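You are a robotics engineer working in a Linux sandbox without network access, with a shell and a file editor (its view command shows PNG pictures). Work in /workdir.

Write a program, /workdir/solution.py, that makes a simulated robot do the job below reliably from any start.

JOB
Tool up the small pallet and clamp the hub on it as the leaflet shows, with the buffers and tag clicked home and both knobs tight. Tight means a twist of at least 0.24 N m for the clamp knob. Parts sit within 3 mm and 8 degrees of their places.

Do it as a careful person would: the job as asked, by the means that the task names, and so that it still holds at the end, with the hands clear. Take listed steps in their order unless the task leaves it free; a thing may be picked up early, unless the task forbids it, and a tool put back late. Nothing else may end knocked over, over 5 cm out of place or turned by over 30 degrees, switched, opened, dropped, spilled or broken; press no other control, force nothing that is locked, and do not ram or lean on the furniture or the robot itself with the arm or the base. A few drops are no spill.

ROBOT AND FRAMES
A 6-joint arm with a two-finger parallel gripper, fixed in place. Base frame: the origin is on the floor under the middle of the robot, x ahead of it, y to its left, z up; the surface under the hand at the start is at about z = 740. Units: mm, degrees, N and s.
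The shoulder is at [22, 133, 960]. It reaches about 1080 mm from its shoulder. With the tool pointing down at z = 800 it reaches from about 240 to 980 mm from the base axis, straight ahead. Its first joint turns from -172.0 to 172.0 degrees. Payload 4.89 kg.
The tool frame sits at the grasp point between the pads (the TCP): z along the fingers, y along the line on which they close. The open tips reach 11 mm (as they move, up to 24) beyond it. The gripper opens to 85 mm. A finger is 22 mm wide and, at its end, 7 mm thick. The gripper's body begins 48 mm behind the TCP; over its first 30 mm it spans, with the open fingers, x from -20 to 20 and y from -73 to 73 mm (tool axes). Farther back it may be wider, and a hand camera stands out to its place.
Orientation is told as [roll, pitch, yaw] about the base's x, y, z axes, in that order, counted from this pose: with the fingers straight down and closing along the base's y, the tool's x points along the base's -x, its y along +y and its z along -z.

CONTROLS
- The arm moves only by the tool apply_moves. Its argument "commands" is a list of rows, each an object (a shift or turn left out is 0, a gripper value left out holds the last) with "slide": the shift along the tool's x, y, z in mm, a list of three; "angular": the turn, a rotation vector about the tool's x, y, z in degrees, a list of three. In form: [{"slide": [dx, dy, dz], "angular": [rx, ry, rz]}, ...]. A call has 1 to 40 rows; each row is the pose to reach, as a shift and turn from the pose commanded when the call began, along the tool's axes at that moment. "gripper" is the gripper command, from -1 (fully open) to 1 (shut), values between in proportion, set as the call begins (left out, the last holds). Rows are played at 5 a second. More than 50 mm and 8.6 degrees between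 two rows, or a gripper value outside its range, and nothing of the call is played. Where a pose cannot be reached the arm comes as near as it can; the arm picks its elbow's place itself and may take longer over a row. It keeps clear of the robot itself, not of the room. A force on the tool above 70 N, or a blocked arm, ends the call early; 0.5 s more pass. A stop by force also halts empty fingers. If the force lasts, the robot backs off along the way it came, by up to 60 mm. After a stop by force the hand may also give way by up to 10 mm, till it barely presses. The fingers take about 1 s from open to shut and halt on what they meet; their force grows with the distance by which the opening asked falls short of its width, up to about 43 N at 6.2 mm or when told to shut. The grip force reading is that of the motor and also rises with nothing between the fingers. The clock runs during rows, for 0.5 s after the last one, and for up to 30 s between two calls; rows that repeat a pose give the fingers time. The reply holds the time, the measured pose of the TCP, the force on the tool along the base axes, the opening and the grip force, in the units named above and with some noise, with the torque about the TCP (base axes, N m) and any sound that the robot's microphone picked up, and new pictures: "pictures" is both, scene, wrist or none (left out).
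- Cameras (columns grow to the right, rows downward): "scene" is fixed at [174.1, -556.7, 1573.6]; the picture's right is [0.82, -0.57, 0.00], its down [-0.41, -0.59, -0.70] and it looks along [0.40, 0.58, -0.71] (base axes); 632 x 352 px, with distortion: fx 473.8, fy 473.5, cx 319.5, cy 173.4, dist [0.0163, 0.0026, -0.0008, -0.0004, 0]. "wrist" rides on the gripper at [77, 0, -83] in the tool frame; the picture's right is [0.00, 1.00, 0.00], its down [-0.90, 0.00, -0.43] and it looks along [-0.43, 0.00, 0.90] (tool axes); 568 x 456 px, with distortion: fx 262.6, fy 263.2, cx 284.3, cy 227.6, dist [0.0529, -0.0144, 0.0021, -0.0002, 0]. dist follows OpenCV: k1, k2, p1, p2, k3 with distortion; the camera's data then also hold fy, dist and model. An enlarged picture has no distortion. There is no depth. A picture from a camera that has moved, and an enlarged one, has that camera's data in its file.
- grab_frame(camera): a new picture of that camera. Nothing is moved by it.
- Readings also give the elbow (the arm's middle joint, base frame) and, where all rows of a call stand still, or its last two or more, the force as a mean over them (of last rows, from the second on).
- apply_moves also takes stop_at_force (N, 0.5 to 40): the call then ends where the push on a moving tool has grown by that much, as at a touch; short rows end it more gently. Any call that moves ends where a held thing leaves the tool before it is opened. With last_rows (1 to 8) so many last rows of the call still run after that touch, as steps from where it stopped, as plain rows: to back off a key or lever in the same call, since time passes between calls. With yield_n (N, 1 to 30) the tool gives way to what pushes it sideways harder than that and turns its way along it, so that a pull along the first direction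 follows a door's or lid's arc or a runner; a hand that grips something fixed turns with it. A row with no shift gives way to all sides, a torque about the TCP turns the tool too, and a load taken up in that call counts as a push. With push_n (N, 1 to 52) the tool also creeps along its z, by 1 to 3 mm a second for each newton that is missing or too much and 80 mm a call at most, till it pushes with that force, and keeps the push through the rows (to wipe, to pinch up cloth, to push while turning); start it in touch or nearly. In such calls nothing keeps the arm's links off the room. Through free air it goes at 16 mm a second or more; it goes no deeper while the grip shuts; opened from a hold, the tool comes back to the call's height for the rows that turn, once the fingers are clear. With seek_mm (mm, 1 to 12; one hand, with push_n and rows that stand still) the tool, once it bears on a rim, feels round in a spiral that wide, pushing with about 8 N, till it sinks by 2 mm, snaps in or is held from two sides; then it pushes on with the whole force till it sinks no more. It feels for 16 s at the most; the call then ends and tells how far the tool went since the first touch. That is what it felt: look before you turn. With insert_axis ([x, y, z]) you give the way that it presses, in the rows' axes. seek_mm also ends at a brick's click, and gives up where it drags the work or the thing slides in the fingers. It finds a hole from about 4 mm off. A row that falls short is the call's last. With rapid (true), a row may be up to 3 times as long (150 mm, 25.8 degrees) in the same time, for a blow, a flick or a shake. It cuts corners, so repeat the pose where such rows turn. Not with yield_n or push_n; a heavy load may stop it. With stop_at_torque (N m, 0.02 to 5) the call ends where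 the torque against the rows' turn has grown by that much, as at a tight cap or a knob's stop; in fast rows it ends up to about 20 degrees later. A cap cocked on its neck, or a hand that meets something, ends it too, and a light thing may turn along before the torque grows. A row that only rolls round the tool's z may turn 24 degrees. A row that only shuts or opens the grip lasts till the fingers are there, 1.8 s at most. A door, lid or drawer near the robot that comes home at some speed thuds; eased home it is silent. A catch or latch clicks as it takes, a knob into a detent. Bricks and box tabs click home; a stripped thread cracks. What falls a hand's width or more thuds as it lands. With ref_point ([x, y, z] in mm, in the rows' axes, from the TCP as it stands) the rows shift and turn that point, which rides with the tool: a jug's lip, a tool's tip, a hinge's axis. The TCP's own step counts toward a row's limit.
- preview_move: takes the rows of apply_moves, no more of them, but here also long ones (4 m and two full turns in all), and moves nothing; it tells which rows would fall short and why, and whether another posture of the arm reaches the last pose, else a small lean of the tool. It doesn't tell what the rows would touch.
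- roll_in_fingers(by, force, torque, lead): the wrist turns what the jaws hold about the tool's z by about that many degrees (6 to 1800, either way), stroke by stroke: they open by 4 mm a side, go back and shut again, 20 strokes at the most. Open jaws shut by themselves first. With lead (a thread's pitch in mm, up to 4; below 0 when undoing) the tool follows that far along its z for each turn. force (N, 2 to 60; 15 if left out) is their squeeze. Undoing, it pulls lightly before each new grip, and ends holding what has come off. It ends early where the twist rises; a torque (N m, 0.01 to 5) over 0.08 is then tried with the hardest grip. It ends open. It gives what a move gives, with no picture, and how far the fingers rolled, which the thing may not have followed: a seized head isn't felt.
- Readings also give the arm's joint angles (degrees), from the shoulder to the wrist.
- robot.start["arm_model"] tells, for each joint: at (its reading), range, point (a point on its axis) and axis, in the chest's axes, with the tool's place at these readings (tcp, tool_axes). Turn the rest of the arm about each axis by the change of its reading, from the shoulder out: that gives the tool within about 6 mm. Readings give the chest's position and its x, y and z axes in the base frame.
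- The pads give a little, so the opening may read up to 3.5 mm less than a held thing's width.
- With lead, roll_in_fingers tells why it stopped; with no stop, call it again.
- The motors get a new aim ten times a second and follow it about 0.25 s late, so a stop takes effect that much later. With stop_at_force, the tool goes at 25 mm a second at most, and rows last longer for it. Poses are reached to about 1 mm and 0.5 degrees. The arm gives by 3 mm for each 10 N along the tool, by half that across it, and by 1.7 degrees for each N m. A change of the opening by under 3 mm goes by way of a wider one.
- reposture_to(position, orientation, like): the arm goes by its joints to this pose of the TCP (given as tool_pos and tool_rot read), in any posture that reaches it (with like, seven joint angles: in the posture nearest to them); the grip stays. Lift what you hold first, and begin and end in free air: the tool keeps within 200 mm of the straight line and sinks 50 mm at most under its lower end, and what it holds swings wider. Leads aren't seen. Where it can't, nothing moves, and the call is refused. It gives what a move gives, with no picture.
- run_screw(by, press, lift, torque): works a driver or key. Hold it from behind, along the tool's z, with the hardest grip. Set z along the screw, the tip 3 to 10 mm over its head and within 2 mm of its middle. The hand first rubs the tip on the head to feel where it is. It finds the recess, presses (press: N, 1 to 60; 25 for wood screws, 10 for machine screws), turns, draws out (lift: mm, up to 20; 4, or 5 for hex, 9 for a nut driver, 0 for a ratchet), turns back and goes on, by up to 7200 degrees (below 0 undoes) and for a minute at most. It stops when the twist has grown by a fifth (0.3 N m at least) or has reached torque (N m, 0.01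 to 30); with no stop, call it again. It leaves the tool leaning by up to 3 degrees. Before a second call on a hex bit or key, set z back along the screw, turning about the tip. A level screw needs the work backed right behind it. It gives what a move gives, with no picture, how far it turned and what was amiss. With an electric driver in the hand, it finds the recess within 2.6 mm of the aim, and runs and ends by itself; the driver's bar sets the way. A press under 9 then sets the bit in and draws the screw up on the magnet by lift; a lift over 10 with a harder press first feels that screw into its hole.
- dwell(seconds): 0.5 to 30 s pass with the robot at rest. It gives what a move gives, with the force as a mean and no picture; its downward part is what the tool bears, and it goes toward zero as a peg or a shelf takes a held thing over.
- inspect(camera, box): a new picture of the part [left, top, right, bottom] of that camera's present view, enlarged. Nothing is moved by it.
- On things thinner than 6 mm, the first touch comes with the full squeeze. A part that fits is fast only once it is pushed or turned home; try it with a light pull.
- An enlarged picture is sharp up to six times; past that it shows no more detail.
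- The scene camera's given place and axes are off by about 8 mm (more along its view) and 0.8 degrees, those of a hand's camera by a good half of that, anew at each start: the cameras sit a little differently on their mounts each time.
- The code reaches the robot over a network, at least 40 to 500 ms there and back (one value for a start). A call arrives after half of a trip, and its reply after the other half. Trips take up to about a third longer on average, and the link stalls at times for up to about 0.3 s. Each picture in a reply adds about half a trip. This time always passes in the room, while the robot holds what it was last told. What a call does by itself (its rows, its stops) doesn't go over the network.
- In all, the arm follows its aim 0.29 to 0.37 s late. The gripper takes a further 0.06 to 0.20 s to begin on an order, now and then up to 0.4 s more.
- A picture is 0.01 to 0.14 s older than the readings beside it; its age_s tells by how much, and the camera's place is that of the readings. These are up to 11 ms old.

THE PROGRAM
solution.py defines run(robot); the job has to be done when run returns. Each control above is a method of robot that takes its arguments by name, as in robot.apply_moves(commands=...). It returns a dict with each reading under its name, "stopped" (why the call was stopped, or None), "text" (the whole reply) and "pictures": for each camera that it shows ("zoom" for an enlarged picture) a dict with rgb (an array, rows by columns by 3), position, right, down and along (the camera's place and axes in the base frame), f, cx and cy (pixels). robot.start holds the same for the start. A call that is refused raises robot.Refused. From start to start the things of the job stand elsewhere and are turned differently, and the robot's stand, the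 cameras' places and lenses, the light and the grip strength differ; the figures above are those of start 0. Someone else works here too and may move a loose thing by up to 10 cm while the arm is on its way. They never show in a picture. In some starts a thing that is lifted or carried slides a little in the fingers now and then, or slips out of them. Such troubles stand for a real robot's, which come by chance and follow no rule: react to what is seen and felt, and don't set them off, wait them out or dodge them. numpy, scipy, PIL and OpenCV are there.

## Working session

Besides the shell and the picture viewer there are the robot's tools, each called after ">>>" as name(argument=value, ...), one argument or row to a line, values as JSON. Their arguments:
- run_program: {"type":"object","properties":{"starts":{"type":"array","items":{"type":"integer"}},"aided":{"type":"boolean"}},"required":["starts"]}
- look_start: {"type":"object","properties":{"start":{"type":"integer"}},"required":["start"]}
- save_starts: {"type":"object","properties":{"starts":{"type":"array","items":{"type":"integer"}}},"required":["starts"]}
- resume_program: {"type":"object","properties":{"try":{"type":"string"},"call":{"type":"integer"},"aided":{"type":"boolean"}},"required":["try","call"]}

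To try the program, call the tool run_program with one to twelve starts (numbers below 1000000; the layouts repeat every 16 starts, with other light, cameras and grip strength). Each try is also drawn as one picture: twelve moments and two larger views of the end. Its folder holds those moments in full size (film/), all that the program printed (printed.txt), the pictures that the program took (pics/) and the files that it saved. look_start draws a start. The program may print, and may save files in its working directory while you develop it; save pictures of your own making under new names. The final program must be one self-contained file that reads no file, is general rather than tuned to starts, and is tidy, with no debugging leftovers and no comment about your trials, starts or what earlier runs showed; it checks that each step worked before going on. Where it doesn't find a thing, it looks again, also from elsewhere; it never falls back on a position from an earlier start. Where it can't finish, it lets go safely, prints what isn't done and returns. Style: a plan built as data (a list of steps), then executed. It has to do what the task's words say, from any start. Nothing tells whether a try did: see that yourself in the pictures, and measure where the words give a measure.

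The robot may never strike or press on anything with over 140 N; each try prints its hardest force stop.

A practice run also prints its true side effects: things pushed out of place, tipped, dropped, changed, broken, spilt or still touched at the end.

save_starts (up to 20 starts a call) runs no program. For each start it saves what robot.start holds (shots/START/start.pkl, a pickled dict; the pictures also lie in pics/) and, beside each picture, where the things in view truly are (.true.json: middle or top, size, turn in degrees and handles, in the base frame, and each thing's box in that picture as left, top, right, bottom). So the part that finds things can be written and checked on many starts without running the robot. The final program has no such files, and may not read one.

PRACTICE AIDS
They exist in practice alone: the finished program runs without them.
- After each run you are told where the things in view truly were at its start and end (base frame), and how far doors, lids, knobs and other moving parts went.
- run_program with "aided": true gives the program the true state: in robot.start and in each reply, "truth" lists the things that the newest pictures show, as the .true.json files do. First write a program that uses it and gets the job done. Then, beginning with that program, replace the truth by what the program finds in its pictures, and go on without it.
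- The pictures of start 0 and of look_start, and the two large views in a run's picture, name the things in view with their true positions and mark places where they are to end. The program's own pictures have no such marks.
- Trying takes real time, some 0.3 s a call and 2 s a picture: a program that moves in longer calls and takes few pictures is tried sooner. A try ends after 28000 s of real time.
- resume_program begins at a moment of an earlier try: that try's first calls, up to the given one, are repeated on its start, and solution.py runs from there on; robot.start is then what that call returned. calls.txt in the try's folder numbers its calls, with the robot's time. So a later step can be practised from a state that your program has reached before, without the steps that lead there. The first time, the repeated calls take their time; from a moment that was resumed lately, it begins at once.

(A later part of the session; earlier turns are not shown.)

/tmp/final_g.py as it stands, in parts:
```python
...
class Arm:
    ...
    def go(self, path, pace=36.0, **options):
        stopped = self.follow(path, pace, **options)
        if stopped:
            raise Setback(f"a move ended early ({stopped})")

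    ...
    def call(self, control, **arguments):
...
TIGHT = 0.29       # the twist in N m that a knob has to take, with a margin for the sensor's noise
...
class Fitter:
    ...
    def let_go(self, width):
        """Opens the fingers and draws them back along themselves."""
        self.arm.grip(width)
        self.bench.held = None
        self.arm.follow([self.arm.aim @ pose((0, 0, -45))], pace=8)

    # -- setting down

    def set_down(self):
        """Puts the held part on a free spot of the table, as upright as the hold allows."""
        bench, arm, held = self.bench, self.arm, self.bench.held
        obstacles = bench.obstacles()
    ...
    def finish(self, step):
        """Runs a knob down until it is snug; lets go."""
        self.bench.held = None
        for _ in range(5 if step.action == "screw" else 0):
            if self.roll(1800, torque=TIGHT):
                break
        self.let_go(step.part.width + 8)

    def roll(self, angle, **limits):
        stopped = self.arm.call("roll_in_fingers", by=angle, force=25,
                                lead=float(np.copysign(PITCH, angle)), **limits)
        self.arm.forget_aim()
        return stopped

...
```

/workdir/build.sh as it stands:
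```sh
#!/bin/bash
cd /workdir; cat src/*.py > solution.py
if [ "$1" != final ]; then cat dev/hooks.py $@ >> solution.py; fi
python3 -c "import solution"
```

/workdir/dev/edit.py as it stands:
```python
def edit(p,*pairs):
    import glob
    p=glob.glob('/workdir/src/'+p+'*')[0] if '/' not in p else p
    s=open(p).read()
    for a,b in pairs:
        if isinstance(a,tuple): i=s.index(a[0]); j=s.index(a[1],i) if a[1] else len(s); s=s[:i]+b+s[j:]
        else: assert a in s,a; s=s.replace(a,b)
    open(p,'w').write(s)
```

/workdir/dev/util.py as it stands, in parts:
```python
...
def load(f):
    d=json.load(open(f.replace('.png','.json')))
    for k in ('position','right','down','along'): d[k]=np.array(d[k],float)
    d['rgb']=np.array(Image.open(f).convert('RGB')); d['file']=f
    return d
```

View /workdir/pics/a.png

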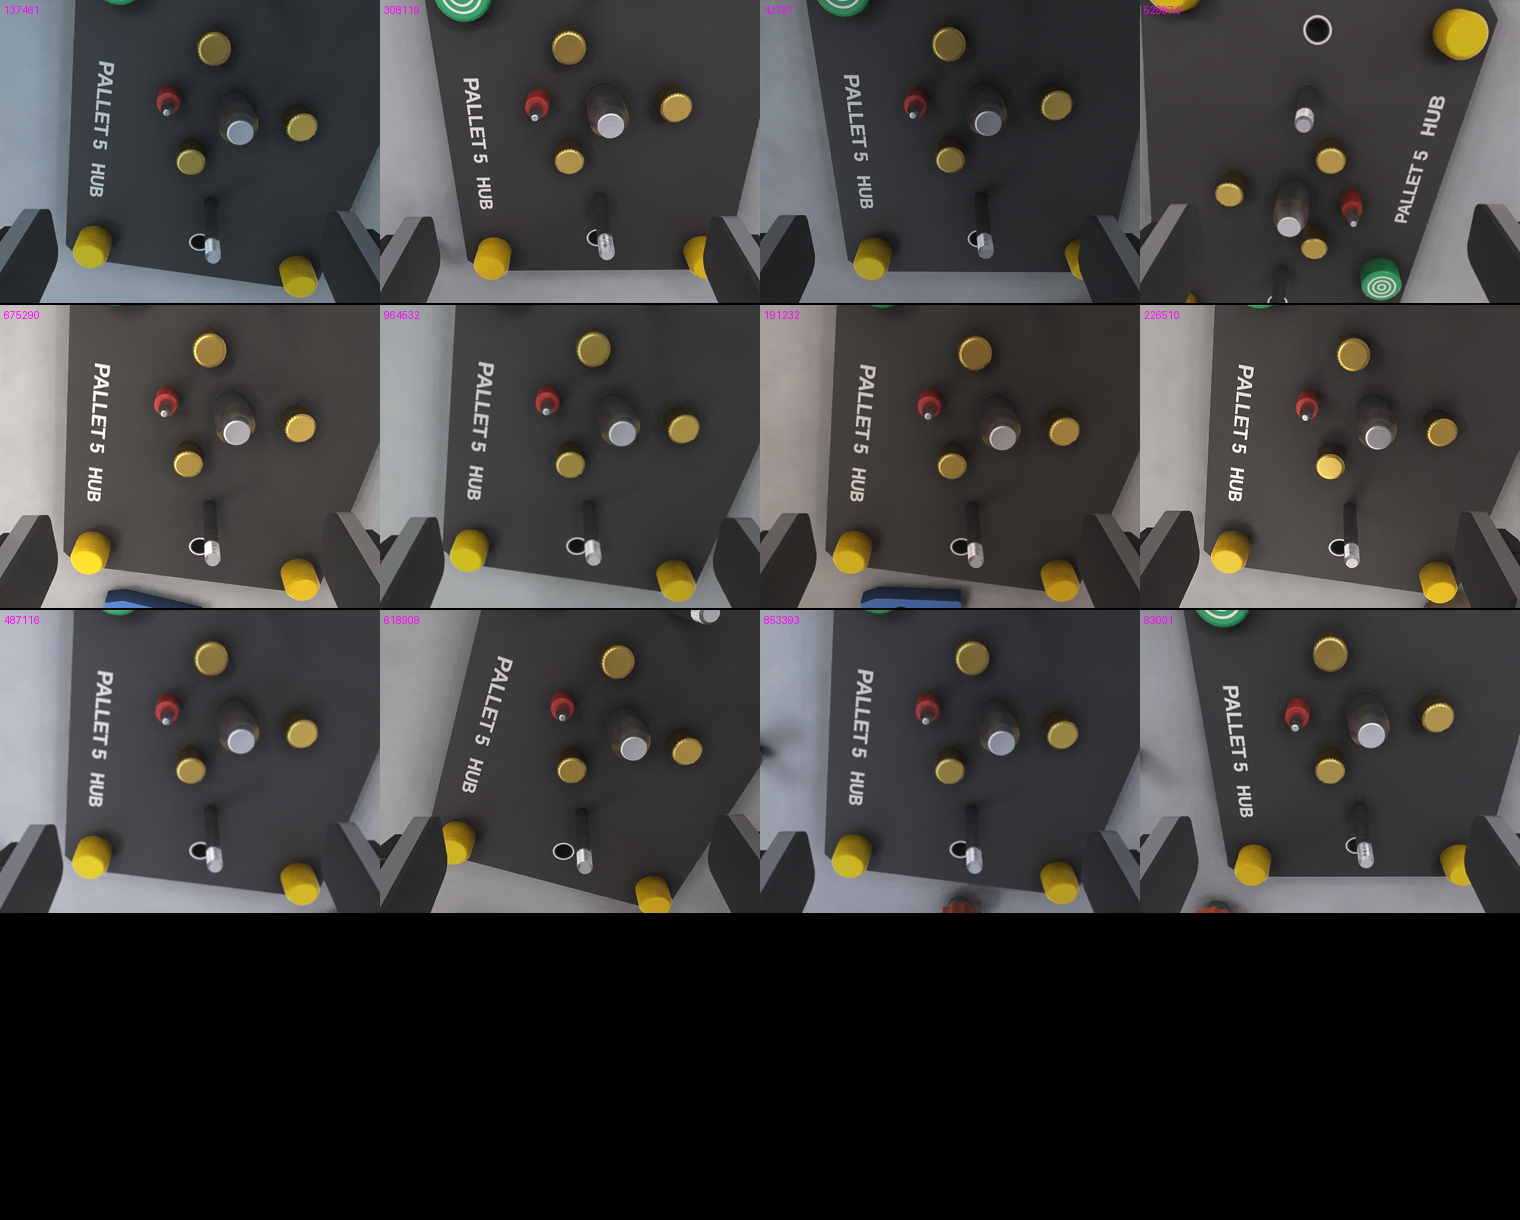

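View /workdir/pics/m3.png

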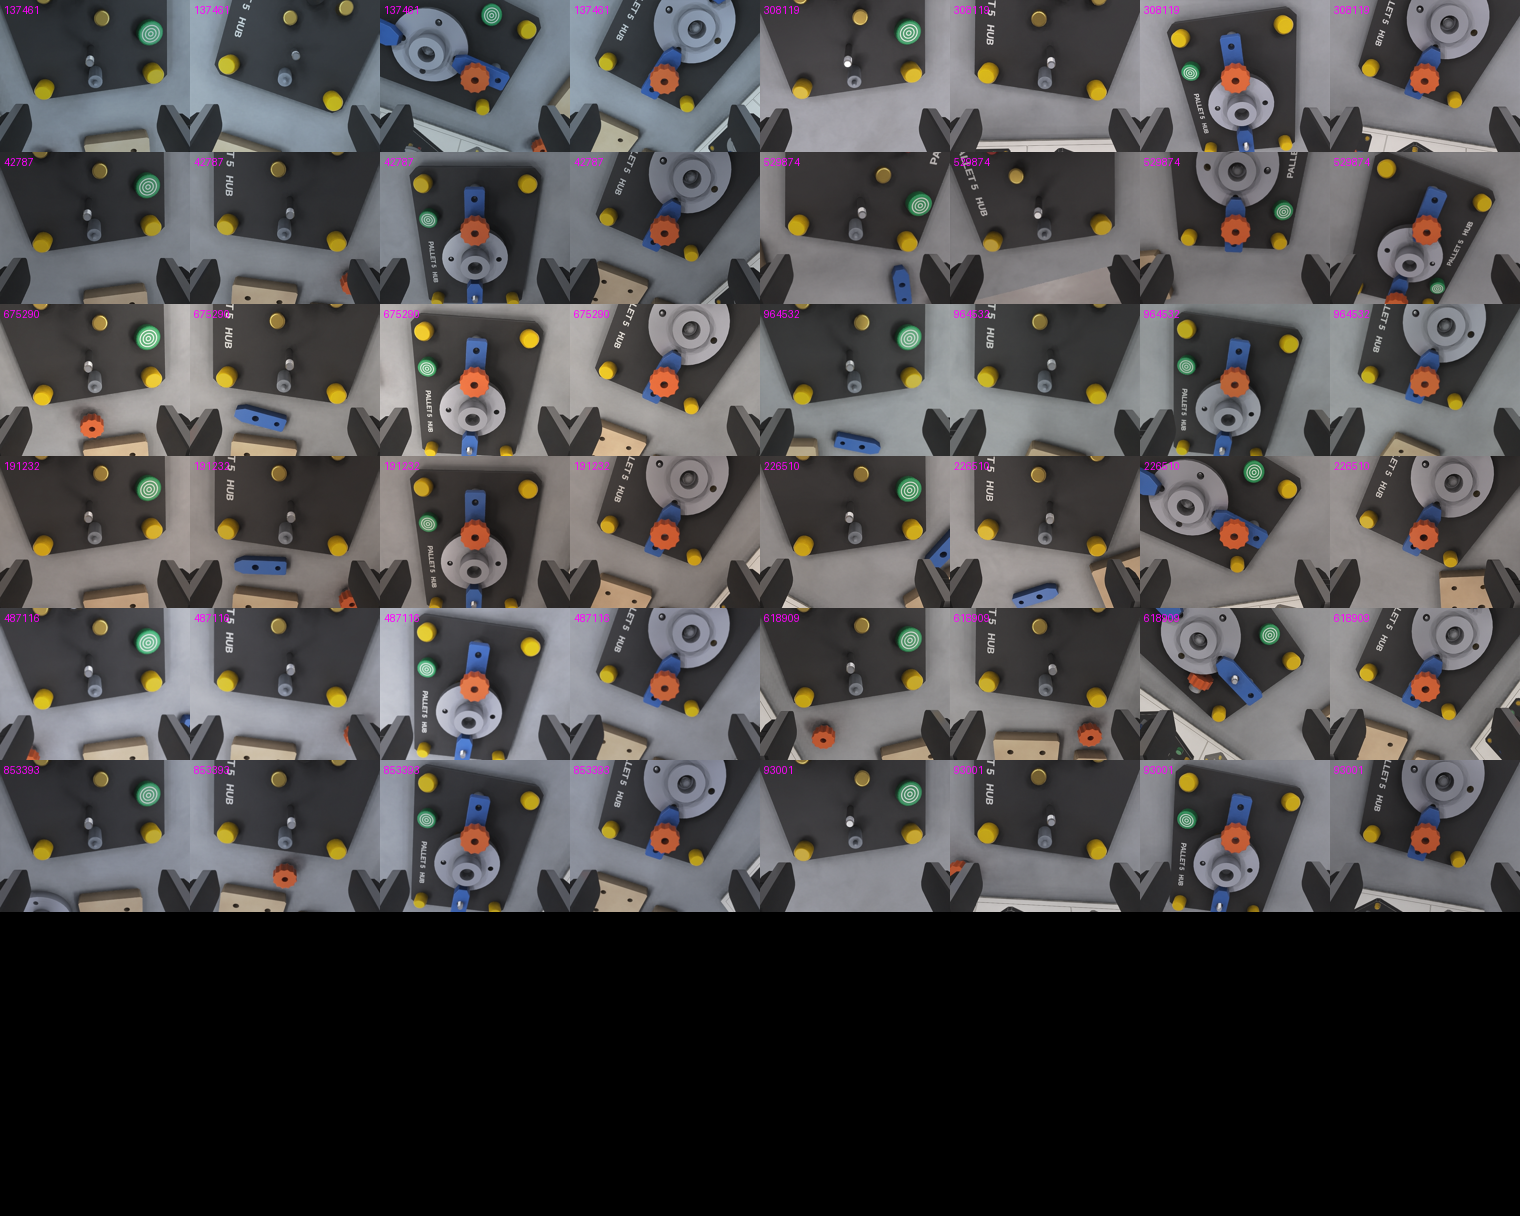

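```bash
cd /workdir; ls -d runs/*400221; for r in 074_start618909 067_start400221 072_start720221; do echo $r; n=$(grep -n roll_in runs/$r/calls.txt | head -1 | cut -d: -f1); sed -n "$((n-8)),$((n+6))p" runs/$r/calls.txt; done; cat resume.sh; cat /tmp/x_one.py; echo; cat runs/068_start400221/printed.txt | cut -c1-260 | head -50; cat runs/069_start400221/printed.txt | cut -c1-260 | head -50
```

```text
runs/067_start400221
runs/068_start400221
runs/069_start400221
074_start618909
472 878.0 s apply_moves
473 881.7 s apply_moves
474 881.7 s inspect
475 884.0 s apply_moves
476 884.0 s inspect
477 884.4 s inspect
478 886.6 s apply_moves
479 888.9 s apply_moves
480 911.6 s roll_in_fingers
481 913.1 s apply_moves
482 915.4 s apply_moves
483 917.0 s apply_moves
484 918.7 s apply_moves
485 918.8 s inspect
486 920.2 s apply_moves
067_start400221
423 838.5 s apply_moves
424 843.5 s apply_moves
425 843.7 s inspect
426 846.3 s apply_moves
427 846.5 s inspect
428 847.1 s inspect
429 849.6 s apply_moves
430 851.8 s apply_moves
431 875.1 s roll_in_fingers
432 876.8 s apply_moves
433 879.2 s apply_moves
434 881.1 s apply_moves
435 882.8 s apply_moves
436 883.1 s inspect
437 884.8 s apply_moves
072_start720221
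456 878.4 s apply_moves
457 882.2 s apply_moves
458 882.4 s inspect
459 884.8 s apply_moves
460 885.0 s inspect
461 885.5 s inspect
462 887.6 s apply_moves
463 890.2 s apply_moves
464 962.3 s roll_in_fingers
465 1030.3 s roll_in_fingers
466 1068.2 s roll_in_fingers
467 1069.6 s apply_moves
468 1072.0 s apply_moves
469 1073.8 s apply_moves
470 1075.4 s apply_moves
#!/bin/bash
# resume.sh TRY CALL [extra files]: builds a solution.py that goes on from a saved state
cd /workdir; t=$1; c=$2; shift; shift
python3 - <<PY > /tmp/state.py
import base64
print("_STATE='%s'"%base64.b64encode(open('runs/$t/state_$c.bin','rb').read()).decode())
print('''
def _go(f,i):
    for step in PLAN[i:]:
        if step is not PLAN[i]: f.begin(step)
        if not persist(lambda: f.attempt(step), 12): print("NOT DONE",step.part.name); return
    print("ALL DONE")
def _run(robot): _go(*_load(_STATE,robot))
''')
PY
./build.sh /tmp/state.py $@

def _run(robot):
    f,i=_load(_STATE,robot); f.arm.reply=robot.dwell(seconds=0.5); f.arm.forget_aim()
    print("DONE" if persist(lambda: f.attempt(PLAN[i]), 6) else "NOT DONE"); f.withdraw()

start 851.8 [693.5, 291.4, 838.7] [0.4, 0.1, 83.0] [-0.8, 2.5, -3.6] [0.06, 0.05, 0.0] 32.5 22.2 stopped in row 7: the force on the tool changed by as much as was asked; the commanded pose now lies on the row's line, as far along as the tool got None 
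    small pallet [686.0, 228.0, 773.0] -97.0
    strap clamp [694.0, 298.0, 789.0] 83.0
    strap clamp [677.0, 157.0, 789.0] -97.0
roll 923.2 [693.6, 291.5, 836.5] [-0.2, -0.4, -136.8] [-0.3, 0.0, -0.2] [-0.01, 0.02, -0.02] 50.1 0.1 None 1120.0 
 37.7, 0.0, 86.0, 123.2, 90.0, 150.4]
elbow: [308.6, 69.4, 1296.0]
chest position: [-0.1, -0.1, 960.0]
chest axes: [[1.0, 0.0, 0.0], [0.0, 1.0, 0.0], [0.0, 0.0, 1.0]]
fingers rolled: 1120.0
strokes: 7
    small pallet [686.0, 228.0, 773.0] -97.0
    strap clamp [694.0, 298.0, 789.0] 83.0
    strap clamp [677.0, 157.0, 789.0] -97.0
clock: 875.1
tool_pos: [694.8, 287.9, 841.3]
tool_rot: [-0.4, 0.8, 42.7]
wrist_force: [0.6, 0.0, -0.1]
mean force: [-0.22, -0.11, -0.03]
moment: [-0.04, -0.04, -0.01]
opening: 0.0
grasp_force: 17.4
joint angles: [13.6, 37.4, 0.0, 85.6, 122.5, 90.7, -29.1]
elbow: [308.8, 67.8, 1299.8]
chest position: [-0.1, -0.1, 960.0]
chest axes: [[1.0, 0.0, 0.0], [0.0, 1.0, 0.0], [0.0, 0.0, 1.0]]
fingers rolled: 220.0
strokes: 2
stopped: the grip shut on nothing
    small pallet [686.0, 228.0, 773.0] -97.0
    strap clamp [694.0, 298.0, 789.0] 83.0
    strap clamp [677.0, 157.0, 789.0] -97.0
    clamp knob [771.0, 399.0, 753.0] 175.0
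    clamp knob [665.0, 310.0, 770.0] 166.0
```

```bash
cd /workdir; python3 /tmp/sheet.py 074_start618909 4 380 513 516 519 521 522 531 605 611; grep -n "KNOB" src/10_shapes.py src/00_head.py; grep -n -A8 "^KNOB" src/10_shapes.py; grep -n -i "stud" src/*.py
```

```text
src/10_shapes.py:176:KNOB = Part("clamp knob", Shape(
176:KNOB = Part("clamp knob", Shape(
177-    [(9, 0), (9, 12)], prism=(np.r_[16.9 * compass(12, 15), 15.3 * compass(12)][:, :2], 12, 26),
178-    circles=[(9, 0), (4.3, 0), (4.3, 26)]), "orange", 33, 18.5, 0.74, period=30, flats=30)
179-
180-DECK = 16.0  # the height of the pallet's top
181-CORNER_HOLES = [(-106, -68), (106, -68), (106, 68), (-106, 68)]
182-TAG_HOLE, CENTRE_HOLE, INDEX_HOLE = (-56, -66), (0, 0), (0, -35)
183-PAD_HOLES = [(0, 36), (-31.18, -18), (31.18, -18)]
184-POST_HOLES = [(-96, 0), (96, 0)]
src/10_shapes.py:185:STUDS = [(-64, 0), (64, 0)]
src/10_shapes.py:193:STUD = Shape([(4, 0), (4, 47.6), (3.1, 49)], circles=[(3.1, 49)])
src/10_shapes.py:194:BARE_PALLET = [(PLATE, pose())] + [(STUD, pose((*stud, DECK))) for stud in STUDS]
src/40_bench.py:312:        """Whether the sighting takes up the room of a stud, or of a part that is in its place."""
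src/50_fitter.py:6:PITCH = 1.25       # of the studs
src/90_plan.py:12:    + [Step("screw", KNOB, stud, 40, 9) for stud in STUDS]
src/90_plan.py:13:    + [Step("tighten", KNOB, stud, 40, 9) for stud in STUDS])
```

View /workdir/pics/m.png

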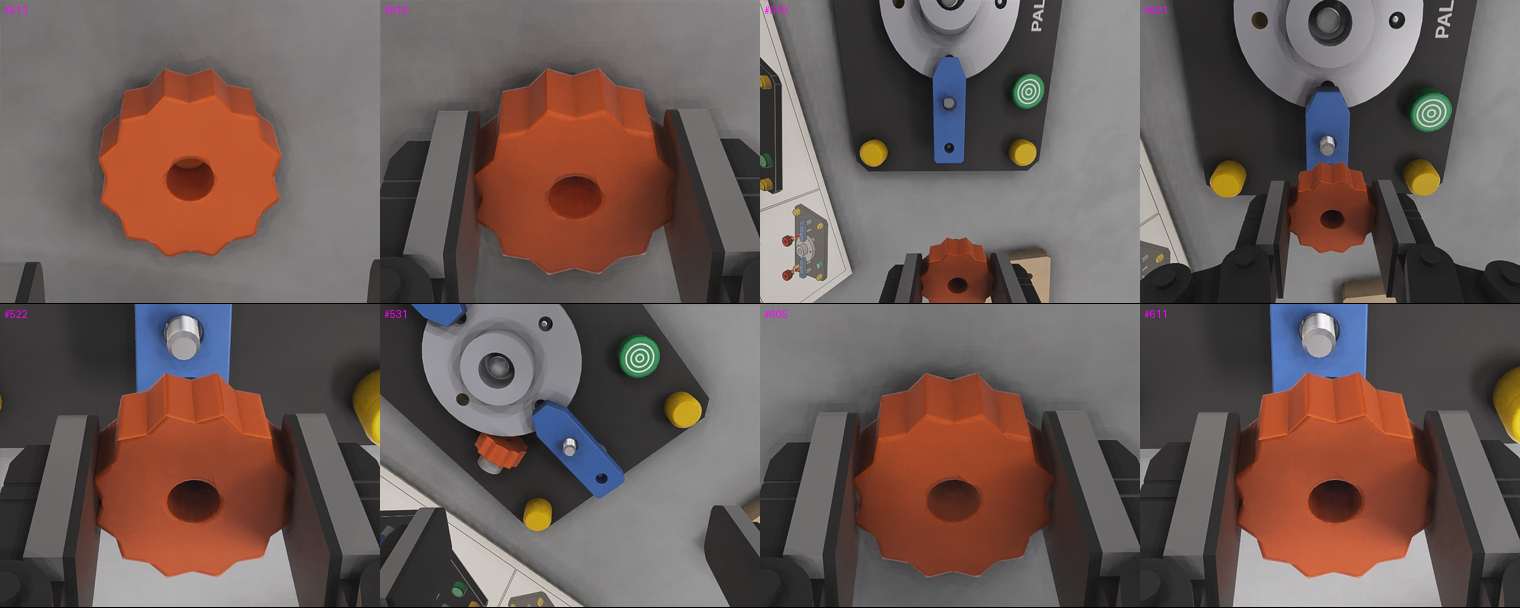

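```bash
cd /workdir; cat runs/067_start400221/printed.txt; grep -n "^TIGHT" src/*.py; cat > solution.py <<'E'
import numpy as np
def show(tag, r):
    print(tag, r["clock"], r["tool_pos"], r["tool_rot"], r["wrist_force"], r["moment"], r["opening"], r["joint angles"][-1], r.get("fingers rolled"), r.get("strokes"), r["stopped"])
def run(robot):
    show("start", robot.start)
    r = robot.roll_in_fingers(by=1800, force=25, lead=1.25, torque=0.3)
    show("roll", r)
    r = robot.grab_frame(camera="wrist")
    print([t for t in r.get("truth", []) if "knob" in str(t)[:60]])
E
T=$(grep -m1 "^TIGHT" src/50_fitter.py | sed 's/TIGHT = \([0-9.]*\).*/\1/'); sed -i "s/torque=0.3/torque=$T/" solution.py; grep torque solution.py; python3 - <<'E'
import pickle,glob
s=pickle.load(open(sorted(glob.glob('/workdir/shots/*/start.pkl'))[0],'rb'))
m=s['arm_model']; print([j['range'] for j in m['joints']] if 'joints' in m else m)
E
```

```text
Setback: the clamp knob does not sit in its place.
Setback: the fingers met something on the way to the clamp knob.
Setback: the fingers met something on the way to the clamp knob.
Setback: the fingers met something on the way to the clamp knob.
Setback: the fingers met something on the way to the clamp knob.
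Setback: the fingers met something on the way to the clamp knob.
Setback: the clamp knob was not where it had been seen.
The clamp knob at (-64, 0) took a twist of 0.46 N m.
The clamp knob at (64, 0) took a twist of 0.36 N m.
The pallet is tooled up, and the hub is clamped.
src/50_fitter.py:9:TIGHT = 0.29       # the twist in N m that a knob has to take, with a margin for the sensor's noise
    r = robot.roll_in_fingers(by=1800, force=25, lead=1.25, torque=0.29)
{'at': [16.01, -13.6, 0.0, 121.91, 108.31, 90.0, 16.0], 'range': [[-170.0, 170.0], [-95.0, 112.0], [0.0, 0.0], [2.0, 164.0], [-66.0, 273.0], [-170.0, 170.0], [-175.0, 175.0]], 'point': [[60.0, 0.0, 0.0], [21.9, 132.7, 0.0], [21.9, 132.7, 0.0], [-38.0, -20.8, 413.1], [319.8, 81.8, 289.9], [284.7, 203.9, 289.9], [380.9, 231.5, 189.9]], 'axis': [[0.0, 0.0, 1.0], [-0.2757, 0.9612, 0.0], [0.0, 0.0, 0.0], [-0.2757, 0.9612, 0.0], [0.2757, -0.9612, 0.0], [-0.9612, -0.2757, 0.0001], [-0.0001, 0.0, -1.0]], 'slides': [False, False, False, False, False, False, False], 'tcp': [380.9, 231.5, 47.9], 'tool_axes': [[-1.0, -0.0001, 0.0001], [-0.0001, 1.0, 0.0], [-0.0001, 0.0, -1.0]]}
```

>>> resume_program(
  try="074_start618909",
  call=479,
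  aided=true,
)

```text
start 618909: the program ran to its end; ended at 912 s after 2 calls; force stops 0; side effects: none; picture: runs/075_start618909/film.png
truly, at the start (base frame, mm): small pallet middle [686.0, 229.0, 773.0], turned -97.0 degrees; rest pad middle [801.0, 694.0, 752.0], turned -66.0 degrees; rest pad middle [642.0, 395.0, 752.0], turned -159.0 degrees; rest pad middle [546.0, 317.0, 752.0], turned -90.0 degrees; centre pin middle [455.0, 672.0, 763.0], turned 149.0 degrees; heel post middle [503.0, 252.0, 762.0], turned 44.0 degrees; strap clamp middle [466.0, 367.0, 746.0], turned 60.0 degrees; heel post middle [638.0, -166.0, 762.0], turned -8.0 degrees; strap clamp middle [417.0, 99.0, 746.0], turned 74.0 degrees; flanged hub middle [780.0, 560.0, 756.0], turned -90.0 degrees; corner buffer middle [831.0, -7.0, 753.0], turned 5.0 degrees; corner buffer middle [541.0, 242.0, 753.0], turned -1.0 degrees; corner buffer middle [685.0, -177.0, 753.0], turned -156.0 degrees; corner buffer middle [544.0, -137.0, 753.0], turned 8.0 degrees; data tag middle [497.0, 162.0, 750.0], turned -32.0 degrees; clamp knob middle [770.0, 399.0, 753.0], turned 175.0 degrees
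truly, at the end (base frame, mm): small pallet middle [686.0, 230.0, 773.0], turned -97.0 degrees; rest pad middle [721.0, 226.0, 758.0], turned -100.0 degrees; centre pin middle [686.0, 231.0, 769.0], turned 111.0 degrees; index pin middle [652.0, 235.0, 764.0], turned -137.0 degrees; heel post middle [699.0, 326.0, 768.0], turned 106.0 degrees; strap clamp middle [695.0, 302.0, 789.0], turned 82.0 degrees; strap clamp middle [676.0, 161.0, 789.0], turned -97.0 degrees; flanged hub middle [686.0, 231.0, 787.0], turned -98.0 degrees; corner buffer middle [632.0, 344.0, 760.0], turned 77.0 degrees; corner buffer middle [605.0, 134.0, 760.0], turned -129.0 degrees; corner buffer middle [767.0, 327.0, 760.0], turned -75.0 degrees; corner buffer middle [740.0, 117.0, 760.0], turned 11.0 degrees; data tag middle [628.0, 295.0, 759.0], turned 119.0 degrees; clamp knob middle [656.0, 306.0, 770.0], turned -34.0 degrees; pallet leaflet middle [924.0, 253.0, 873.0], turned -92.0 degrees; pin board middle [650.0, 540.0, 749.0], turned -90.0 degrees
start 888.9 [694.4, 294.5, 838.6] [0.3, 0.3, 82.7] [0.0, -3.0, -3.7] [-0.03, 0.0, 0.0] 33.1 -68.8 None None stopped in row 9: the force on the tool changed by as much as was asked; the commanded pose now lies on the row's line, as far along as the tool got
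roll 911.6 [694.0, 297.6, 839.7] [-0.3, 0.4, 42.3] [0.4, -0.1, 0.4] [-0.01, -0.01, 0.01] 0.4 -28.1 220.0 2 the grip shut on nothing
[]
```

```bash
cd /workdir; cat > /tmp/common.py <<'E'
import numpy as np
def show(tag, r):
    print(tag, r["clock"], r["tool_pos"], r["tool_rot"], r.get("mean force", r["wrist_force"]), r["moment"], r["opening"], r["joint angles"][-1], r.get("fingers rolled"), r.get("strokes"), (r["stopped"] or "")[:50], [l for l in r["text"].split("\n") if "sound" in l or "heard" in l])
def knob(robot):
    r = robot.grab_frame(camera="wrist")
    for t in r.get("truth", []):
        if "knob" in str(t.get("name", t)): print("   ", {k: v for k, v in t.items() if k not in ("box", "name")})
E
cat /tmp/common.py > solution.py; cat >> solution.py <<'E'
def run(robot):
    show("start", robot.start); knob(robot)
    show("dwell", robot.dwell(seconds=1))
    for by in (20, 60, 100, 40, 60):
        r = robot.roll_in_fingers(by=by, force=25, lead=1.25, torque=0.29)
        show("roll", r); knob(robot)
        if r["opening"] < 5: break
E
```

```text
(no output)
```

>>> resume_program(
  try="074_start618909",
  call=479,
  aided=true,
)

```text
start 618909: the program ran to its end; ended at 931 s after 12 calls; force stops 0; side effects: none; picture: runs/076_start618909/film.png
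truly, at the start (base frame, mm): small pallet middle [686.0, 229.0, 773.0], turned -97.0 degrees; rest pad middle [801.0, 694.0, 752.0], turned -66.0 degrees; rest pad middle [642.0, 395.0, 752.0], turned -159.0 degrees; rest pad middle [546.0, 317.0, 752.0], turned -90.0 degrees; centre pin middle [455.0, 672.0, 763.0], turned 149.0 degrees; heel post middle [503.0, 252.0, 762.0], turned 44.0 degrees; strap clamp middle [466.0, 367.0, 746.0], turned 60.0 degrees; heel post middle [638.0, -166.0, 762.0], turned -8.0 degrees; strap clamp middle [417.0, 99.0, 746.0], turned 74.0 degrees; flanged hub middle [780.0, 560.0, 756.0], turned -90.0 degrees; corner buffer middle [831.0, -7.0, 753.0], turned 5.0 degrees; corner buffer middle [541.0, 242.0, 753.0], turned -1.0 degrees; corner buffer middle [685.0, -177.0, 753.0], turned -156.0 degrees; corner buffer middle [544.0, -137.0, 753.0], turned 8.0 degrees; data tag middle [497.0, 162.0, 750.0], turned -32.0 degrees; clamp knob middle [770.0, 399.0, 753.0], turned 175.0 degrees
truly, at the end (base frame, mm): small pallet middle [686.0, 231.0, 773.0], turned -97.0 degrees; centre pin middle [686.0, 231.0, 769.0], turned 111.0 degrees; index pin middle [651.0, 235.0, 764.0], turned -137.0 degrees; heel post middle [699.0, 326.0, 768.0], turned 106.0 degrees; strap clamp middle [695.0, 302.0, 789.0], turned 82.0 degrees; strap clamp middle [676.0, 161.0, 789.0], turned -97.0 degrees; flanged hub middle [685.0, 231.0, 787.0], turned -98.0 degrees; corner buffer middle [632.0, 344.0, 760.0], turned 77.0 degrees; corner buffer middle [605.0, 134.0, 760.0], turned -129.0 degrees; corner buffer middle [767.0, 327.0, 760.0], turned -75.0 degrees; corner buffer middle [740.0, 117.0, 760.0], turned 11.0 degrees; data tag middle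 [628.0, 295.0, 759.0], turned 119.0 degrees; clamp knob middle [694.0, 294.0, 815.0], turned -32.0 degrees; clamp knob middle [742.0, 50.0, 753.0], turned 179.0 degrees; pallet leaflet middle [924.0, 253.0, 873.0], turned -92.0 degrees; pin board middle [650.0, 540.0, 749.0], turned -90.0 degrees
start 888.9 [694.4, 294.5, 838.6] [0.3, 0.3, 82.7] [0.0, -3.0, -3.7] [-0.03, 0.0, 0.0] 33.1 -68.8 None None stopped in row 9: the force on the tool changed by []
    {'centre': [694.0, 294.0, 815.0], 'size': [34.0, 34.0, 26.0], 'yaw': -112.0, 'tilt': 0, 'foot_top_z': [802.0, 828.0]}
dwell 890.5 [694.7, 295.1, 840.5] [0.3, 0.3, 82.7] [-0.6, -2.53, -0.38] [-0.02, 0.03, -0.01] 33.1 -68.8 None None  []
roll 895.7 [693.7, 296.0, 840.4] [0.3, 0.1, 62.5] [0.04, -0.4, -0.04] [0.02, 0.02, -0.04] 50.4 -48.6 20.0 1  []
    {'centre': [694.0, 294.0, 815.0], 'size': [34.0, 34.0, 26.0], 'yaw': -132.0, 'tilt': 0, 'foot_top_z': [802.0, 828.0]}
roll 902.4 [696.3, 295.2, 840.4] [0.0, 0.3, 2.5] [0.14, -0.14, -0.01] [-0.01, -0.02, -0.03] 50.4 11.3 60.0 1  []
    {'centre': [694.0, 294.0, 815.0], 'size': [34.0, 34.0, 26.0], 'yaw': 168.0, 'tilt': 0, 'foot_top_z': [802.0, 828.0]}
roll 910.4 [694.2, 292.0, 840.4] [-0.3, -0.2, -97.5] [-0.58, -0.03, 0.05] [0.0, 0.0, 0.0] 50.4 111.2 100.0 2  []
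    {'centre': [694.0, 294.0, 815.0], 'size': [34.0, 34.0, 26.0], 'yaw': 68.0, 'tilt': 0, 'foot_top_z': [802.0, 828.0]}
    {'centre': [742.0, 50.0, 753.0], 'size': [34.0, 34.0, 26.0], 'yaw': 179.0, 'tilt': 0, 'foot_top_z': [740.0, 766.0]}
roll 916.5 [693.5, 293.1, 840.1] [-0.4, -0.3, -137.4] [-0.19, 0.07, -0.12] [0.02, -0.02, -0.03] 50.4 151.1 40.0 1  []
    {'centre': [694.0, 294.0, 815.0], 'size': [34.0, 34.0, 26.0], 'yaw': 28.0, 'tilt': 0, 'foot_top_z': [802.0, 828.0]}
    {'centre': [742.0, 50.0, 753.0], 'size': [34.0, 34.0, 26.0], 'yaw': 179.0, 'tilt': 0, 'foot_top_z': [740.0, 766.0]}
roll 931.3 [694.8, 293.3, 840.5] [-0.5, -0.2, -136.4] [-0.04, 0.08, -0.04] [-0.03, -0.02, -0.04] 50.4 150.0 60.0 1  []
    {'centre': [694.0, 294.0, 815.0], 'size': [34.0, 34.0, 26.0], 'yaw': -32.0, 'tilt': 0, 'foot_top_z': [802.0, 828.0]}
    {'centre': [742.0, 50.0, 753.0], 'size': [34.0, 34.0, 26.0], 'yaw': 179.0, 'tilt': 0, 'foot_top_z': [740.0, 766.0]}
```

```bash
cd /workdir; grep -l "roll_in" runs/*/printed.txt | wc -l; f=$(grep -l "roll_in" runs/*/printed.txt | tail -1); echo $f; grep -B2 -A1 "roll_in" $f | cut -c1-220 | head -20; sed -n 1,200p src/30_arm.py; cat /tmp/common.py > solution.py; cat >> solution.py <<'E'
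def run(robot):
    r = robot.roll_in_fingers(by=218, force=25, lead=1.25, torque=0.29)
    show("roll", r); knob(robot)
    for _ in range(2):
        r = robot.roll_in_fingers(by=178, force=25, lead=1.25, torque=0.29)
        show("roll", r); knob(robot)
        if r["opening"] < 5: break
E
```

```text
0

# ---------------------------------------------------------------- the arm

POINTING_DOWN = np.diag([-1.0, 1.0, -1.0])


def tool_rotation(yaw, tilt=0.0, roll=0.0):
    """A positive tilt lowers the camera, a negative one raises it."""
    return turn(z=yaw) @ turn(y=-tilt) @ turn(x=roll) @ POINTING_DOWN


class Arm:
    """Moves the robot, and keeps track of the pose that it was last told."""

    def __init__(self, robot):
        self.robot = robot
        self.reply = robot.start
        self.sounds = []
        self.forget_aim()
        model = robot.start["arm_model"]
        points, axes = np.array(model["point"]), np.array(model["axis"])
        self.shoulder = points[0] + robot.start["chest position"]
        self.offset = (points[6] - points[0]) @ axes[1]
        self.upper_arm = length(np.cross(points[3] - points[1], axes[1]))
        self.forearm = length(np.cross(points[4] - points[3], axes[1]))
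        self.wrist = abs((points[6] - points[5]) @ axes[5])
        self.hand = (model["tcp"] - points[5]) @ axes[6]
        self.roll_limit = min(np.abs(model["range"][6])) - 3

    @property
    def tool(self):
        roll, pitch, yaw = self.reply["tool_rot"]
        return pose(self.reply["tool_pos"], tool_rotation(yaw, -pitch, roll))

    @property
    def opening(self):
        return self.reply["opening"]

    def bearing(self, point):
        return heading(point - self.shoulder)

    def radius(self, point):
        return length((point - self.shoulder)[..., :2])

    def around(self, radius, bearing, z):
        return np.r_[self.shoulder[:2] + radius * compass(1, bearing)[0, :2], z]

    def posture(self, tool):
        """The last joint's angle and balls that cover the links, or None out of reach."""
        along = tool[:3, 2]
        head = tool[:3, 3] - self.hand * along
        if self.radius(head) < 290:
            return None
        swing = self.bearing(head) - np.degrees(np.arcsin(self.offset / self.radius(head)))
        ahead, side = compass(4, swing)[:2]
        outward = unit(np.cross(along, side))
        wrist = head - self.wrist * outward - self.offset * side
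        span = length(wrist - self.shoulder)
        roll = heading([-outward @ tool[:3, 0], outward @ tool[:3, 1]])
        if (not 200 < span < self.upper_arm + self.forearm - 4 or abs(along @ side) > 0.93
                or abs(roll) > self.roll_limit or (wrist - self.shoulder) @ ahead < 130):
            return None
        line = unit(wrist - self.shoulder)
        foot = (self.upper_arm ** 2 - self.forearm ** 2 + span ** 2) / (2 * span)
        elbow = (self.shoulder + foot * line
                 + np.sqrt(self.upper_arm ** 2 - foot ** 2) * np.cross(line, side))
        centres = np.vstack([np.linspace(wrist, elbow, 10),
                             np.linspace(wrist - 25 * side, wrist + self.offset * side, 6),
                             np.linspace(head - (self.wrist + 25) * outward, head, 5),
                             np.linspace(head - 25 * along, head + 100 * along, 5)])
        return roll, np.c_[centres, np.full(len(centres), 47.0)]

    def sweep(self, start, end):
        """Poses from start to end, round the base, that keep the wrist off its stops."""
        def coordinates(tool):
            roll, pitch, yaw = Rotation.from_matrix(
                tool[:3, :3] @ POINTING_DOWN).as_euler("xyz", degrees=True)
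            at, posture = tool[:3, 3], self.posture(tool)
            joint = posture[0] if posture else self.reply["joint angles"][-1]
            spin = wrap(yaw - self.bearing(at) + joint) - joint
            return np.array([self.radius(at), self.bearing(at), at[2], spin, -pitch, roll])

        first, last = coordinates(start), coordinates(end)
        count = 2 + int(np.max(np.abs(last - first) / [15, 1.5, 15, 8, 5, 5]))
        return [pose(self.around(radius, bearing, z), tool_rotation(bearing + spin, tilt, roll))
                for radius, bearing, z, spin, tilt, roll in np.linspace(first, last, count)[1:]]

    def follow(self, path, pace=36.0, **options):
        """Goes through the poses at up to pace mm a row; tells why it stopped, if it did."""
        path = [self.aim] + list(path)
        legs = [inverse(a) @ b for a, b in zip(path, path[1:])]
        ends = np.cumsum([0] + [max(length(leg[:3, 3]) / pace, length(rotvec(leg)) / 7.5, 1e-6)
                                for leg in legs])
        easing = [gap / pace for gap in (0.0, 2.5, 11.0, 28.0)
                  if gap / pace < min(1, ends[-1] / 2)]
        cruise = np.linspace(easing[-1], ends[-1] - easing[-1],
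                             2 + int(ends[-1] - 2 * easing[-1]))[1:-1]
        rows = []
        for moment in np.r_[easing[1:], cruise, ends[-1] - easing[::-1]]:
            leg = min(np.searchsorted(ends, moment), len(legs)) - 1
            share = (moment - ends[leg]) / (ends[leg + 1] - ends[leg])
            rows.append(path[leg] @ pose(share * legs[leg][:3, 3],
                                         turn(*share * rotvec(legs[leg]))))
        while rows:
            steps = [inverse(self.aim) @ row for row in rows[:40]]
            count = next((i for i, step in enumerate(steps) if length(rotvec(step)) > 150), 40)
            commands = [{"slide": step[:3, 3].tolist(), "angular": rotvec(step).tolist()}
                        for step in steps[:count]]
            self.call("apply_moves", commands=commands, **options)
            if self.reply["stopped"]:
                self.forget_aim()
                return self.reply["stopped"]
            spread = np.eye(6)
            spread[:3, 3:] = np.radians(np.cross((rows[:count][-1] - self.aim)[:3, 3], np.eye(3)))
            self.doubt = spread @ self.doubt @ spread.T + np.diag(np.repeat([0.04, 0.01], 3) ** 2)
            self.aim, rows = rows[:count][-1], rows[count:]
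        return self.correct_aim(turned=length(rotvec(inverse(path[0]) @ path[-1])) > 1)

    def forget_aim(self):
        self.aim, self.doubt = self.tool, np.diag(np.repeat([1.0, 0.4], 3) ** 2)

    def correct_aim(self, turned):
        """Filters the scatter of single moves out of what is known of the commanded pose."""
        miss = np.r_[(self.tool - self.aim)[:3, 3], rotvec(self.tool @ inverse(self.aim))]
        if length(miss[:3]) > 4 + 3 * np.sqrt(np.trace(self.doubt[:3, :3])) or length(miss[3:]) > 2:
            self.forget_aim()
            return "the pose was not reached"
        scatter = np.diag(np.repeat([0.4, 0.25 if turned else 2.0], 3) ** 2)
        gain = self.doubt @ np.linalg.inv(self.doubt + scatter)
        change = gain @ miss
        self.aim = pose(self.aim[:3, 3] + change[:3], turn(*change[3:]) @ self.aim[:3, :3])
        self.doubt = self.doubt - gain @ self.doubt
        return None

    def go(self, path, pace=36.0, **options):
        stopped = self.follow(path, pace, **options)
        if stopped:
            raise Setback(f"a move ended early ({stopped})")

    def grip(self, width):
        command = float(np.clip(1 - width / 42.5, -1, 1))
        self.call("apply_moves", commands=[{}], gripper=command)

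    def call(self, control, **arguments):
        try:
            self.reply = getattr(self.robot, control)(**arguments)
        except self.robot.Refused as refusal:
            raise Setback(f"the robot refused a move ({refusal})") from refusal
        if self.reply.get("heard"):
            self.sounds.append(str(self.reply["heard"]))
        return self.reply["stopped"]
```

>>> resume_program(
  try="074_start618909",
  call=479,
  aided=true,
)

```text
start 618909: the program ran to its end; ended at 901 s after 4 calls; force stops 0; side effects: none; picture: runs/077_start618909/film.png
truly, at the start (base frame, mm): small pallet middle [686.0, 229.0, 773.0], turned -97.0 degrees; rest pad middle [801.0, 694.0, 752.0], turned -66.0 degrees; rest pad middle [642.0, 395.0, 752.0], turned -159.0 degrees; rest pad middle [546.0, 317.0, 752.0], turned -90.0 degrees; centre pin middle [455.0, 672.0, 763.0], turned 149.0 degrees; heel post middle [503.0, 252.0, 762.0], turned 44.0 degrees; strap clamp middle [466.0, 367.0, 746.0], turned 60.0 degrees; heel post middle [638.0, -166.0, 762.0], turned -8.0 degrees; strap clamp middle [417.0, 99.0, 746.0], turned 74.0 degrees; flanged hub middle [780.0, 560.0, 756.0], turned -90.0 degrees; corner buffer middle [831.0, -7.0, 753.0], turned 5.0 degrees; corner buffer middle [541.0, 242.0, 753.0], turned -1.0 degrees; corner buffer middle [685.0, -177.0, 753.0], turned -156.0 degrees; corner buffer middle [544.0, -137.0, 753.0], turned 8.0 degrees; data tag middle [497.0, 162.0, 750.0], turned -32.0 degrees; clamp knob middle [770.0, 399.0, 753.0], turned 175.0 degrees
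truly, at the end (base frame, mm): small pallet middle [686.0, 230.0, 773.0], turned -97.0 degrees; centre pin middle [686.0, 231.0, 769.0], turned 111.0 degrees; heel post middle [699.0, 326.0, 768.0], turned 106.0 degrees; strap clamp middle [695.0, 302.0, 789.0], turned 83.0 degrees; strap clamp middle [676.0, 161.0, 789.0], turned -97.0 degrees; flanged hub middle [686.0, 231.0, 787.0], turned -98.0 degrees; corner buffer middle [632.0, 344.0, 760.0], turned 77.0 degrees; corner buffer middle [605.0, 134.0, 760.0], turned -129.0 degrees; corner buffer middle [767.0, 327.0, 760.0], turned -75.0 degrees; corner buffer middle [740.0, 117.0, 760.0], turned 11.0 degrees; data tag middle [628.0, 295.0, 759.0], turned 119.0 degrees; clamp knob middle [717.0, 492.0, 756.0], turned -36.0 degrees; clamp knob middle [742.0, 50.0, 753.0], turned 179.0 degrees; pallet leaflet middle [924.0, 253.0, 873.0], turned -92.0 degrees; pin board middle [650.0, 540.0, 749.0], turned -90.0 degrees; buffer board middle [650.0, -40.0, 749.0], turned -90.0 degrees
roll 897.9 [694.3, 297.8, 842.5] [-0.4, -0.3, -135.4] [0.09, 0.09, -0.24] [-0.01, -0.01, 0.01] 50.8 149.4 218.0 2  []
    {'centre': [697.0, 312.0, 811.0], 'size': [34.0, 34.0, 26.0], 'yaw': 9.0, 'tilt': 77, 'foot_top_z': [785.0, 838.0]}
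    {'centre': [742.0, 50.0, 753.0], 'size': [34.0, 34.0, 26.0], 'yaw': 179.0, 'tilt': 0, 'foot_top_z': [740.0, 766.0]}
roll 900.8 [694.2, 298.3, 842.5] [-0.2, -0.6, -135.3] [0.17, 0.0, 0.11] [0.02, -0.04, 0.0] 0.1 149.6 0.0 0 the jaws are shut, and hold nothing []
    {'centre': [742.0, 50.0, 753.0], 'size': [34.0, 34.0, 26.0], 'yaw': 179.0, 'tilt': 0, 'foot_top_z': [740.0, 766.0]}
```

```bash
cd /workdir; cat /tmp/common.py > solution.py; cat >> solution.py <<'E'
def run(robot):
    show("start", robot.start)
    show("settle", robot.apply_moves(commands=[{}] * 8, push_n=3, yield_n=1))
    show("dwell", robot.dwell(seconds=1)); knob(robot)
    for by in (218, 178, 900):
        r = robot.roll_in_fingers(by=by, force=25, lead=1.25, torque=0.29)
        show("roll", r); knob(robot)
        if r["opening"] < 5: break
E
```

```text
(no output)
```

>>> resume_program(
  try="074_start618909",
  call=479,
  aided=true,
)

```text
start 618909: the program ran to its end; ended at 993 s after 9 calls; force stops 0; side effects: none; picture: runs/078_start618909/film.png
truly, at the start (base frame, mm): small pallet middle [686.0, 229.0, 773.0], turned -97.0 degrees; rest pad middle [801.0, 694.0, 752.0], turned -66.0 degrees; rest pad middle [642.0, 395.0, 752.0], turned -159.0 degrees; rest pad middle [546.0, 317.0, 752.0], turned -90.0 degrees; centre pin middle [455.0, 672.0, 763.0], turned 149.0 degrees; heel post middle [503.0, 252.0, 762.0], turned 44.0 degrees; strap clamp middle [466.0, 367.0, 746.0], turned 60.0 degrees; heel post middle [638.0, -166.0, 762.0], turned -8.0 degrees; strap clamp middle [417.0, 99.0, 746.0], turned 74.0 degrees; flanged hub middle [780.0, 560.0, 756.0], turned -90.0 degrees; corner buffer middle [831.0, -7.0, 753.0], turned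 5.0 degrees; corner buffer middle [541.0, 242.0, 753.0], turned -1.0 degrees; corner buffer middle [685.0, -177.0, 753.0], turned -156.0 degrees; corner buffer middle [544.0, -137.0, 753.0], turned 8.0 degrees; data tag middle [497.0, 162.0, 750.0], turned -32.0 degrees; clamp knob middle [770.0, 399.0, 753.0], turned 175.0 degrees
truly, at the end (base frame, mm): small pallet middle [686.0, 231.0, 773.0], turned -97.0 degrees; centre pin middle [686.0, 231.0, 769.0], turned 111.0 degrees; index pin middle [651.0, 235.0, 764.0], turned -137.0 degrees; heel post middle [699.0, 326.0, 768.0], turned 106.0 degrees; strap clamp middle [695.0, 302.0, 789.0], turned 82.0 degrees; strap clamp middle [676.0, 161.0, 789.0], turned -97.0 degrees; flanged hub middle [685.0, 231.0, 787.0], turned -98.0 degrees; corner buffer middle [632.0, 344.0, 760.0], turned 77.0 degrees; corner buffer middle [605.0, 134.0, 760.0], turned -129.0 degrees; corner buffer middle [767.0, 327.0, 760.0], turned -75.0 degrees; corner buffer middle [740.0, 117.0, 760.0], turned 11.0 degrees; data tag middle [628.0, 295.0, 759.0], turned 119.0 degrees; clamp knob middle [694.0, 294.0, 811.0], turned 32.0 degrees; clamp knob middle [742.0, 50.0, 753.0], turned 179.0 degrees; pallet leaflet middle [924.0, 253.0, 873.0], turned -92.0 degrees; pin board middle [650.0, 540.0, 749.0], turned -90.0 degrees
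start 888.9 [694.4, 294.5, 838.6] [0.3, 0.3, 82.7] [0.0, -3.0, -3.7] [-0.03, 0.0, 0.0] 33.1 -68.8 None None stopped in row 9: the force on the tool changed by []
settle 891.1 [694.5, 294.9, 838.5] [0.3, 0.2, 82.7] [-0.49, -0.69, 2.46] [-0.02, 0.03, 0.02] 33.1 -68.8 None None  []
dwell 892.7 [694.5, 294.9, 838.5] [0.3, 0.2, 82.7] [-0.4, -0.26, 2.88] [-0.02, 0.02, -0.02] 33.1 -68.8 None None  []
    {'centre': [694.0, 294.0, 815.0], 'size': [34.0, 34.0, 26.0], 'yaw': -112.0, 'tilt': 0, 'foot_top_z': [802.0, 828.0]}
roll 901.8 [693.8, 293.5, 836.8] [-0.1, -0.2, -135.7] [0.13, -0.3, 0.58] [0.01, 0.02, -0.01] 50.5 149.5 218.0 2  []
    {'centre': [694.0, 294.0, 815.0], 'size': [34.0, 34.0, 26.0], 'yaw': 29.0, 'tilt': 0, 'foot_top_z': [802.0, 828.0]}
    {'centre': [742.0, 50.0, 753.0], 'size': [34.0, 34.0, 26.0], 'yaw': 179.0, 'tilt': 0, 'foot_top_z': [740.0, 766.0]}
roll 926.8 [694.6, 294.0, 836.4] [-0.4, 0.0, -133.8] [0.06, -0.04, -0.06] [-0.02, -0.03, -0.01] 50.5 147.5 178.0 3  []
    {'centre': [694.0, 294.0, 814.0], 'size': [34.0, 34.0, 26.0], 'yaw': -149.0, 'tilt': 0, 'foot_top_z': [801.0, 827.0]}
    {'centre': [742.0, 50.0, 753.0], 'size': [34.0, 34.0, 26.0], 'yaw': 179.0, 'tilt': 0, 'foot_top_z': [740.0, 766.0]}
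roll 992.7 [694.1, 294.1, 834.0] [0.2, 0.6, -133.6] [-0.02, 0.06, -0.35] [0.0, 0.01, 0.0] 50.5 147.3 900.0 6  []
    {'centre': [694.0, 294.0, 811.0], 'size': [34.0, 34.0, 26.0], 'yaw': 32.0, 'tilt': 0, 'foot_top_z': [798.0, 824.0]}
    {'centre': [742.0, 50.0, 753.0], 'size': [34.0, 34.0, 26.0], 'yaw': 179.0, 'tilt': 0, 'foot_top_z': [740.0, 766.0]}
```

```bash
cd /workdir; python3 - <<'E'
exec(open('dev/edit.py').read())
edit('50',('''        self.bench.held = None
        for _ in range(5 if step.action == "screw" else 0):
            if self.roll(1800, torque=TIGHT):
                break
        self.let_go(step.part.width + 8)
''','''        self.bench.held = None
        if step.action == "screw":
            self.arm.call("apply_moves", commands=[{}] * 8, push_n=3, yield_n=1)
            for _ in range(5):
                if self.roll(1800, torque=TIGHT):
                    break
        self.let_go(step.part.width + 8)
'''),('"""Runs a knob down until it is snug; lets go."""','"""Settles a knob on its thread with a light push and runs it down till snug; lets go."""'))
E
./build.sh final; cp solution.py /tmp/final_h.py; diff /tmp/final_g.py solution.py; awk 'length>100' solution.py | wc -l; python3 -c "import solution"; python3 -c "
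for s in (618909,355117,742683,108424,590351,867078,274659,933220,61525,480906,705394,149964): print(s,s%16,end='; ')"
```

```text
1723c1723
<         """Runs a knob down until it is snug; lets go."""
---
>         """Settles a knob on its thread with a light push and runs it down till snug; lets go."""
1725,1727c1725,1729
<         for _ in range(5 if step.action == "screw" else 0):
<             if self.roll(1800, torque=TIGHT):
<                 break
---
>         if step.action == "screw":
>             self.arm.call("apply_moves", commands=[{}] * 8, push_n=3, yield_n=1)
>             for _ in range(5):
>                 if self.roll(1800, torque=TIGHT):
>                     break
0
618909 13; 355117 13; 742683 11; 108424 8; 590351 15; 867078 6; 274659 3; 933220 4; 61525 5; 480906 10; 705394 2; 149964 12; 
```

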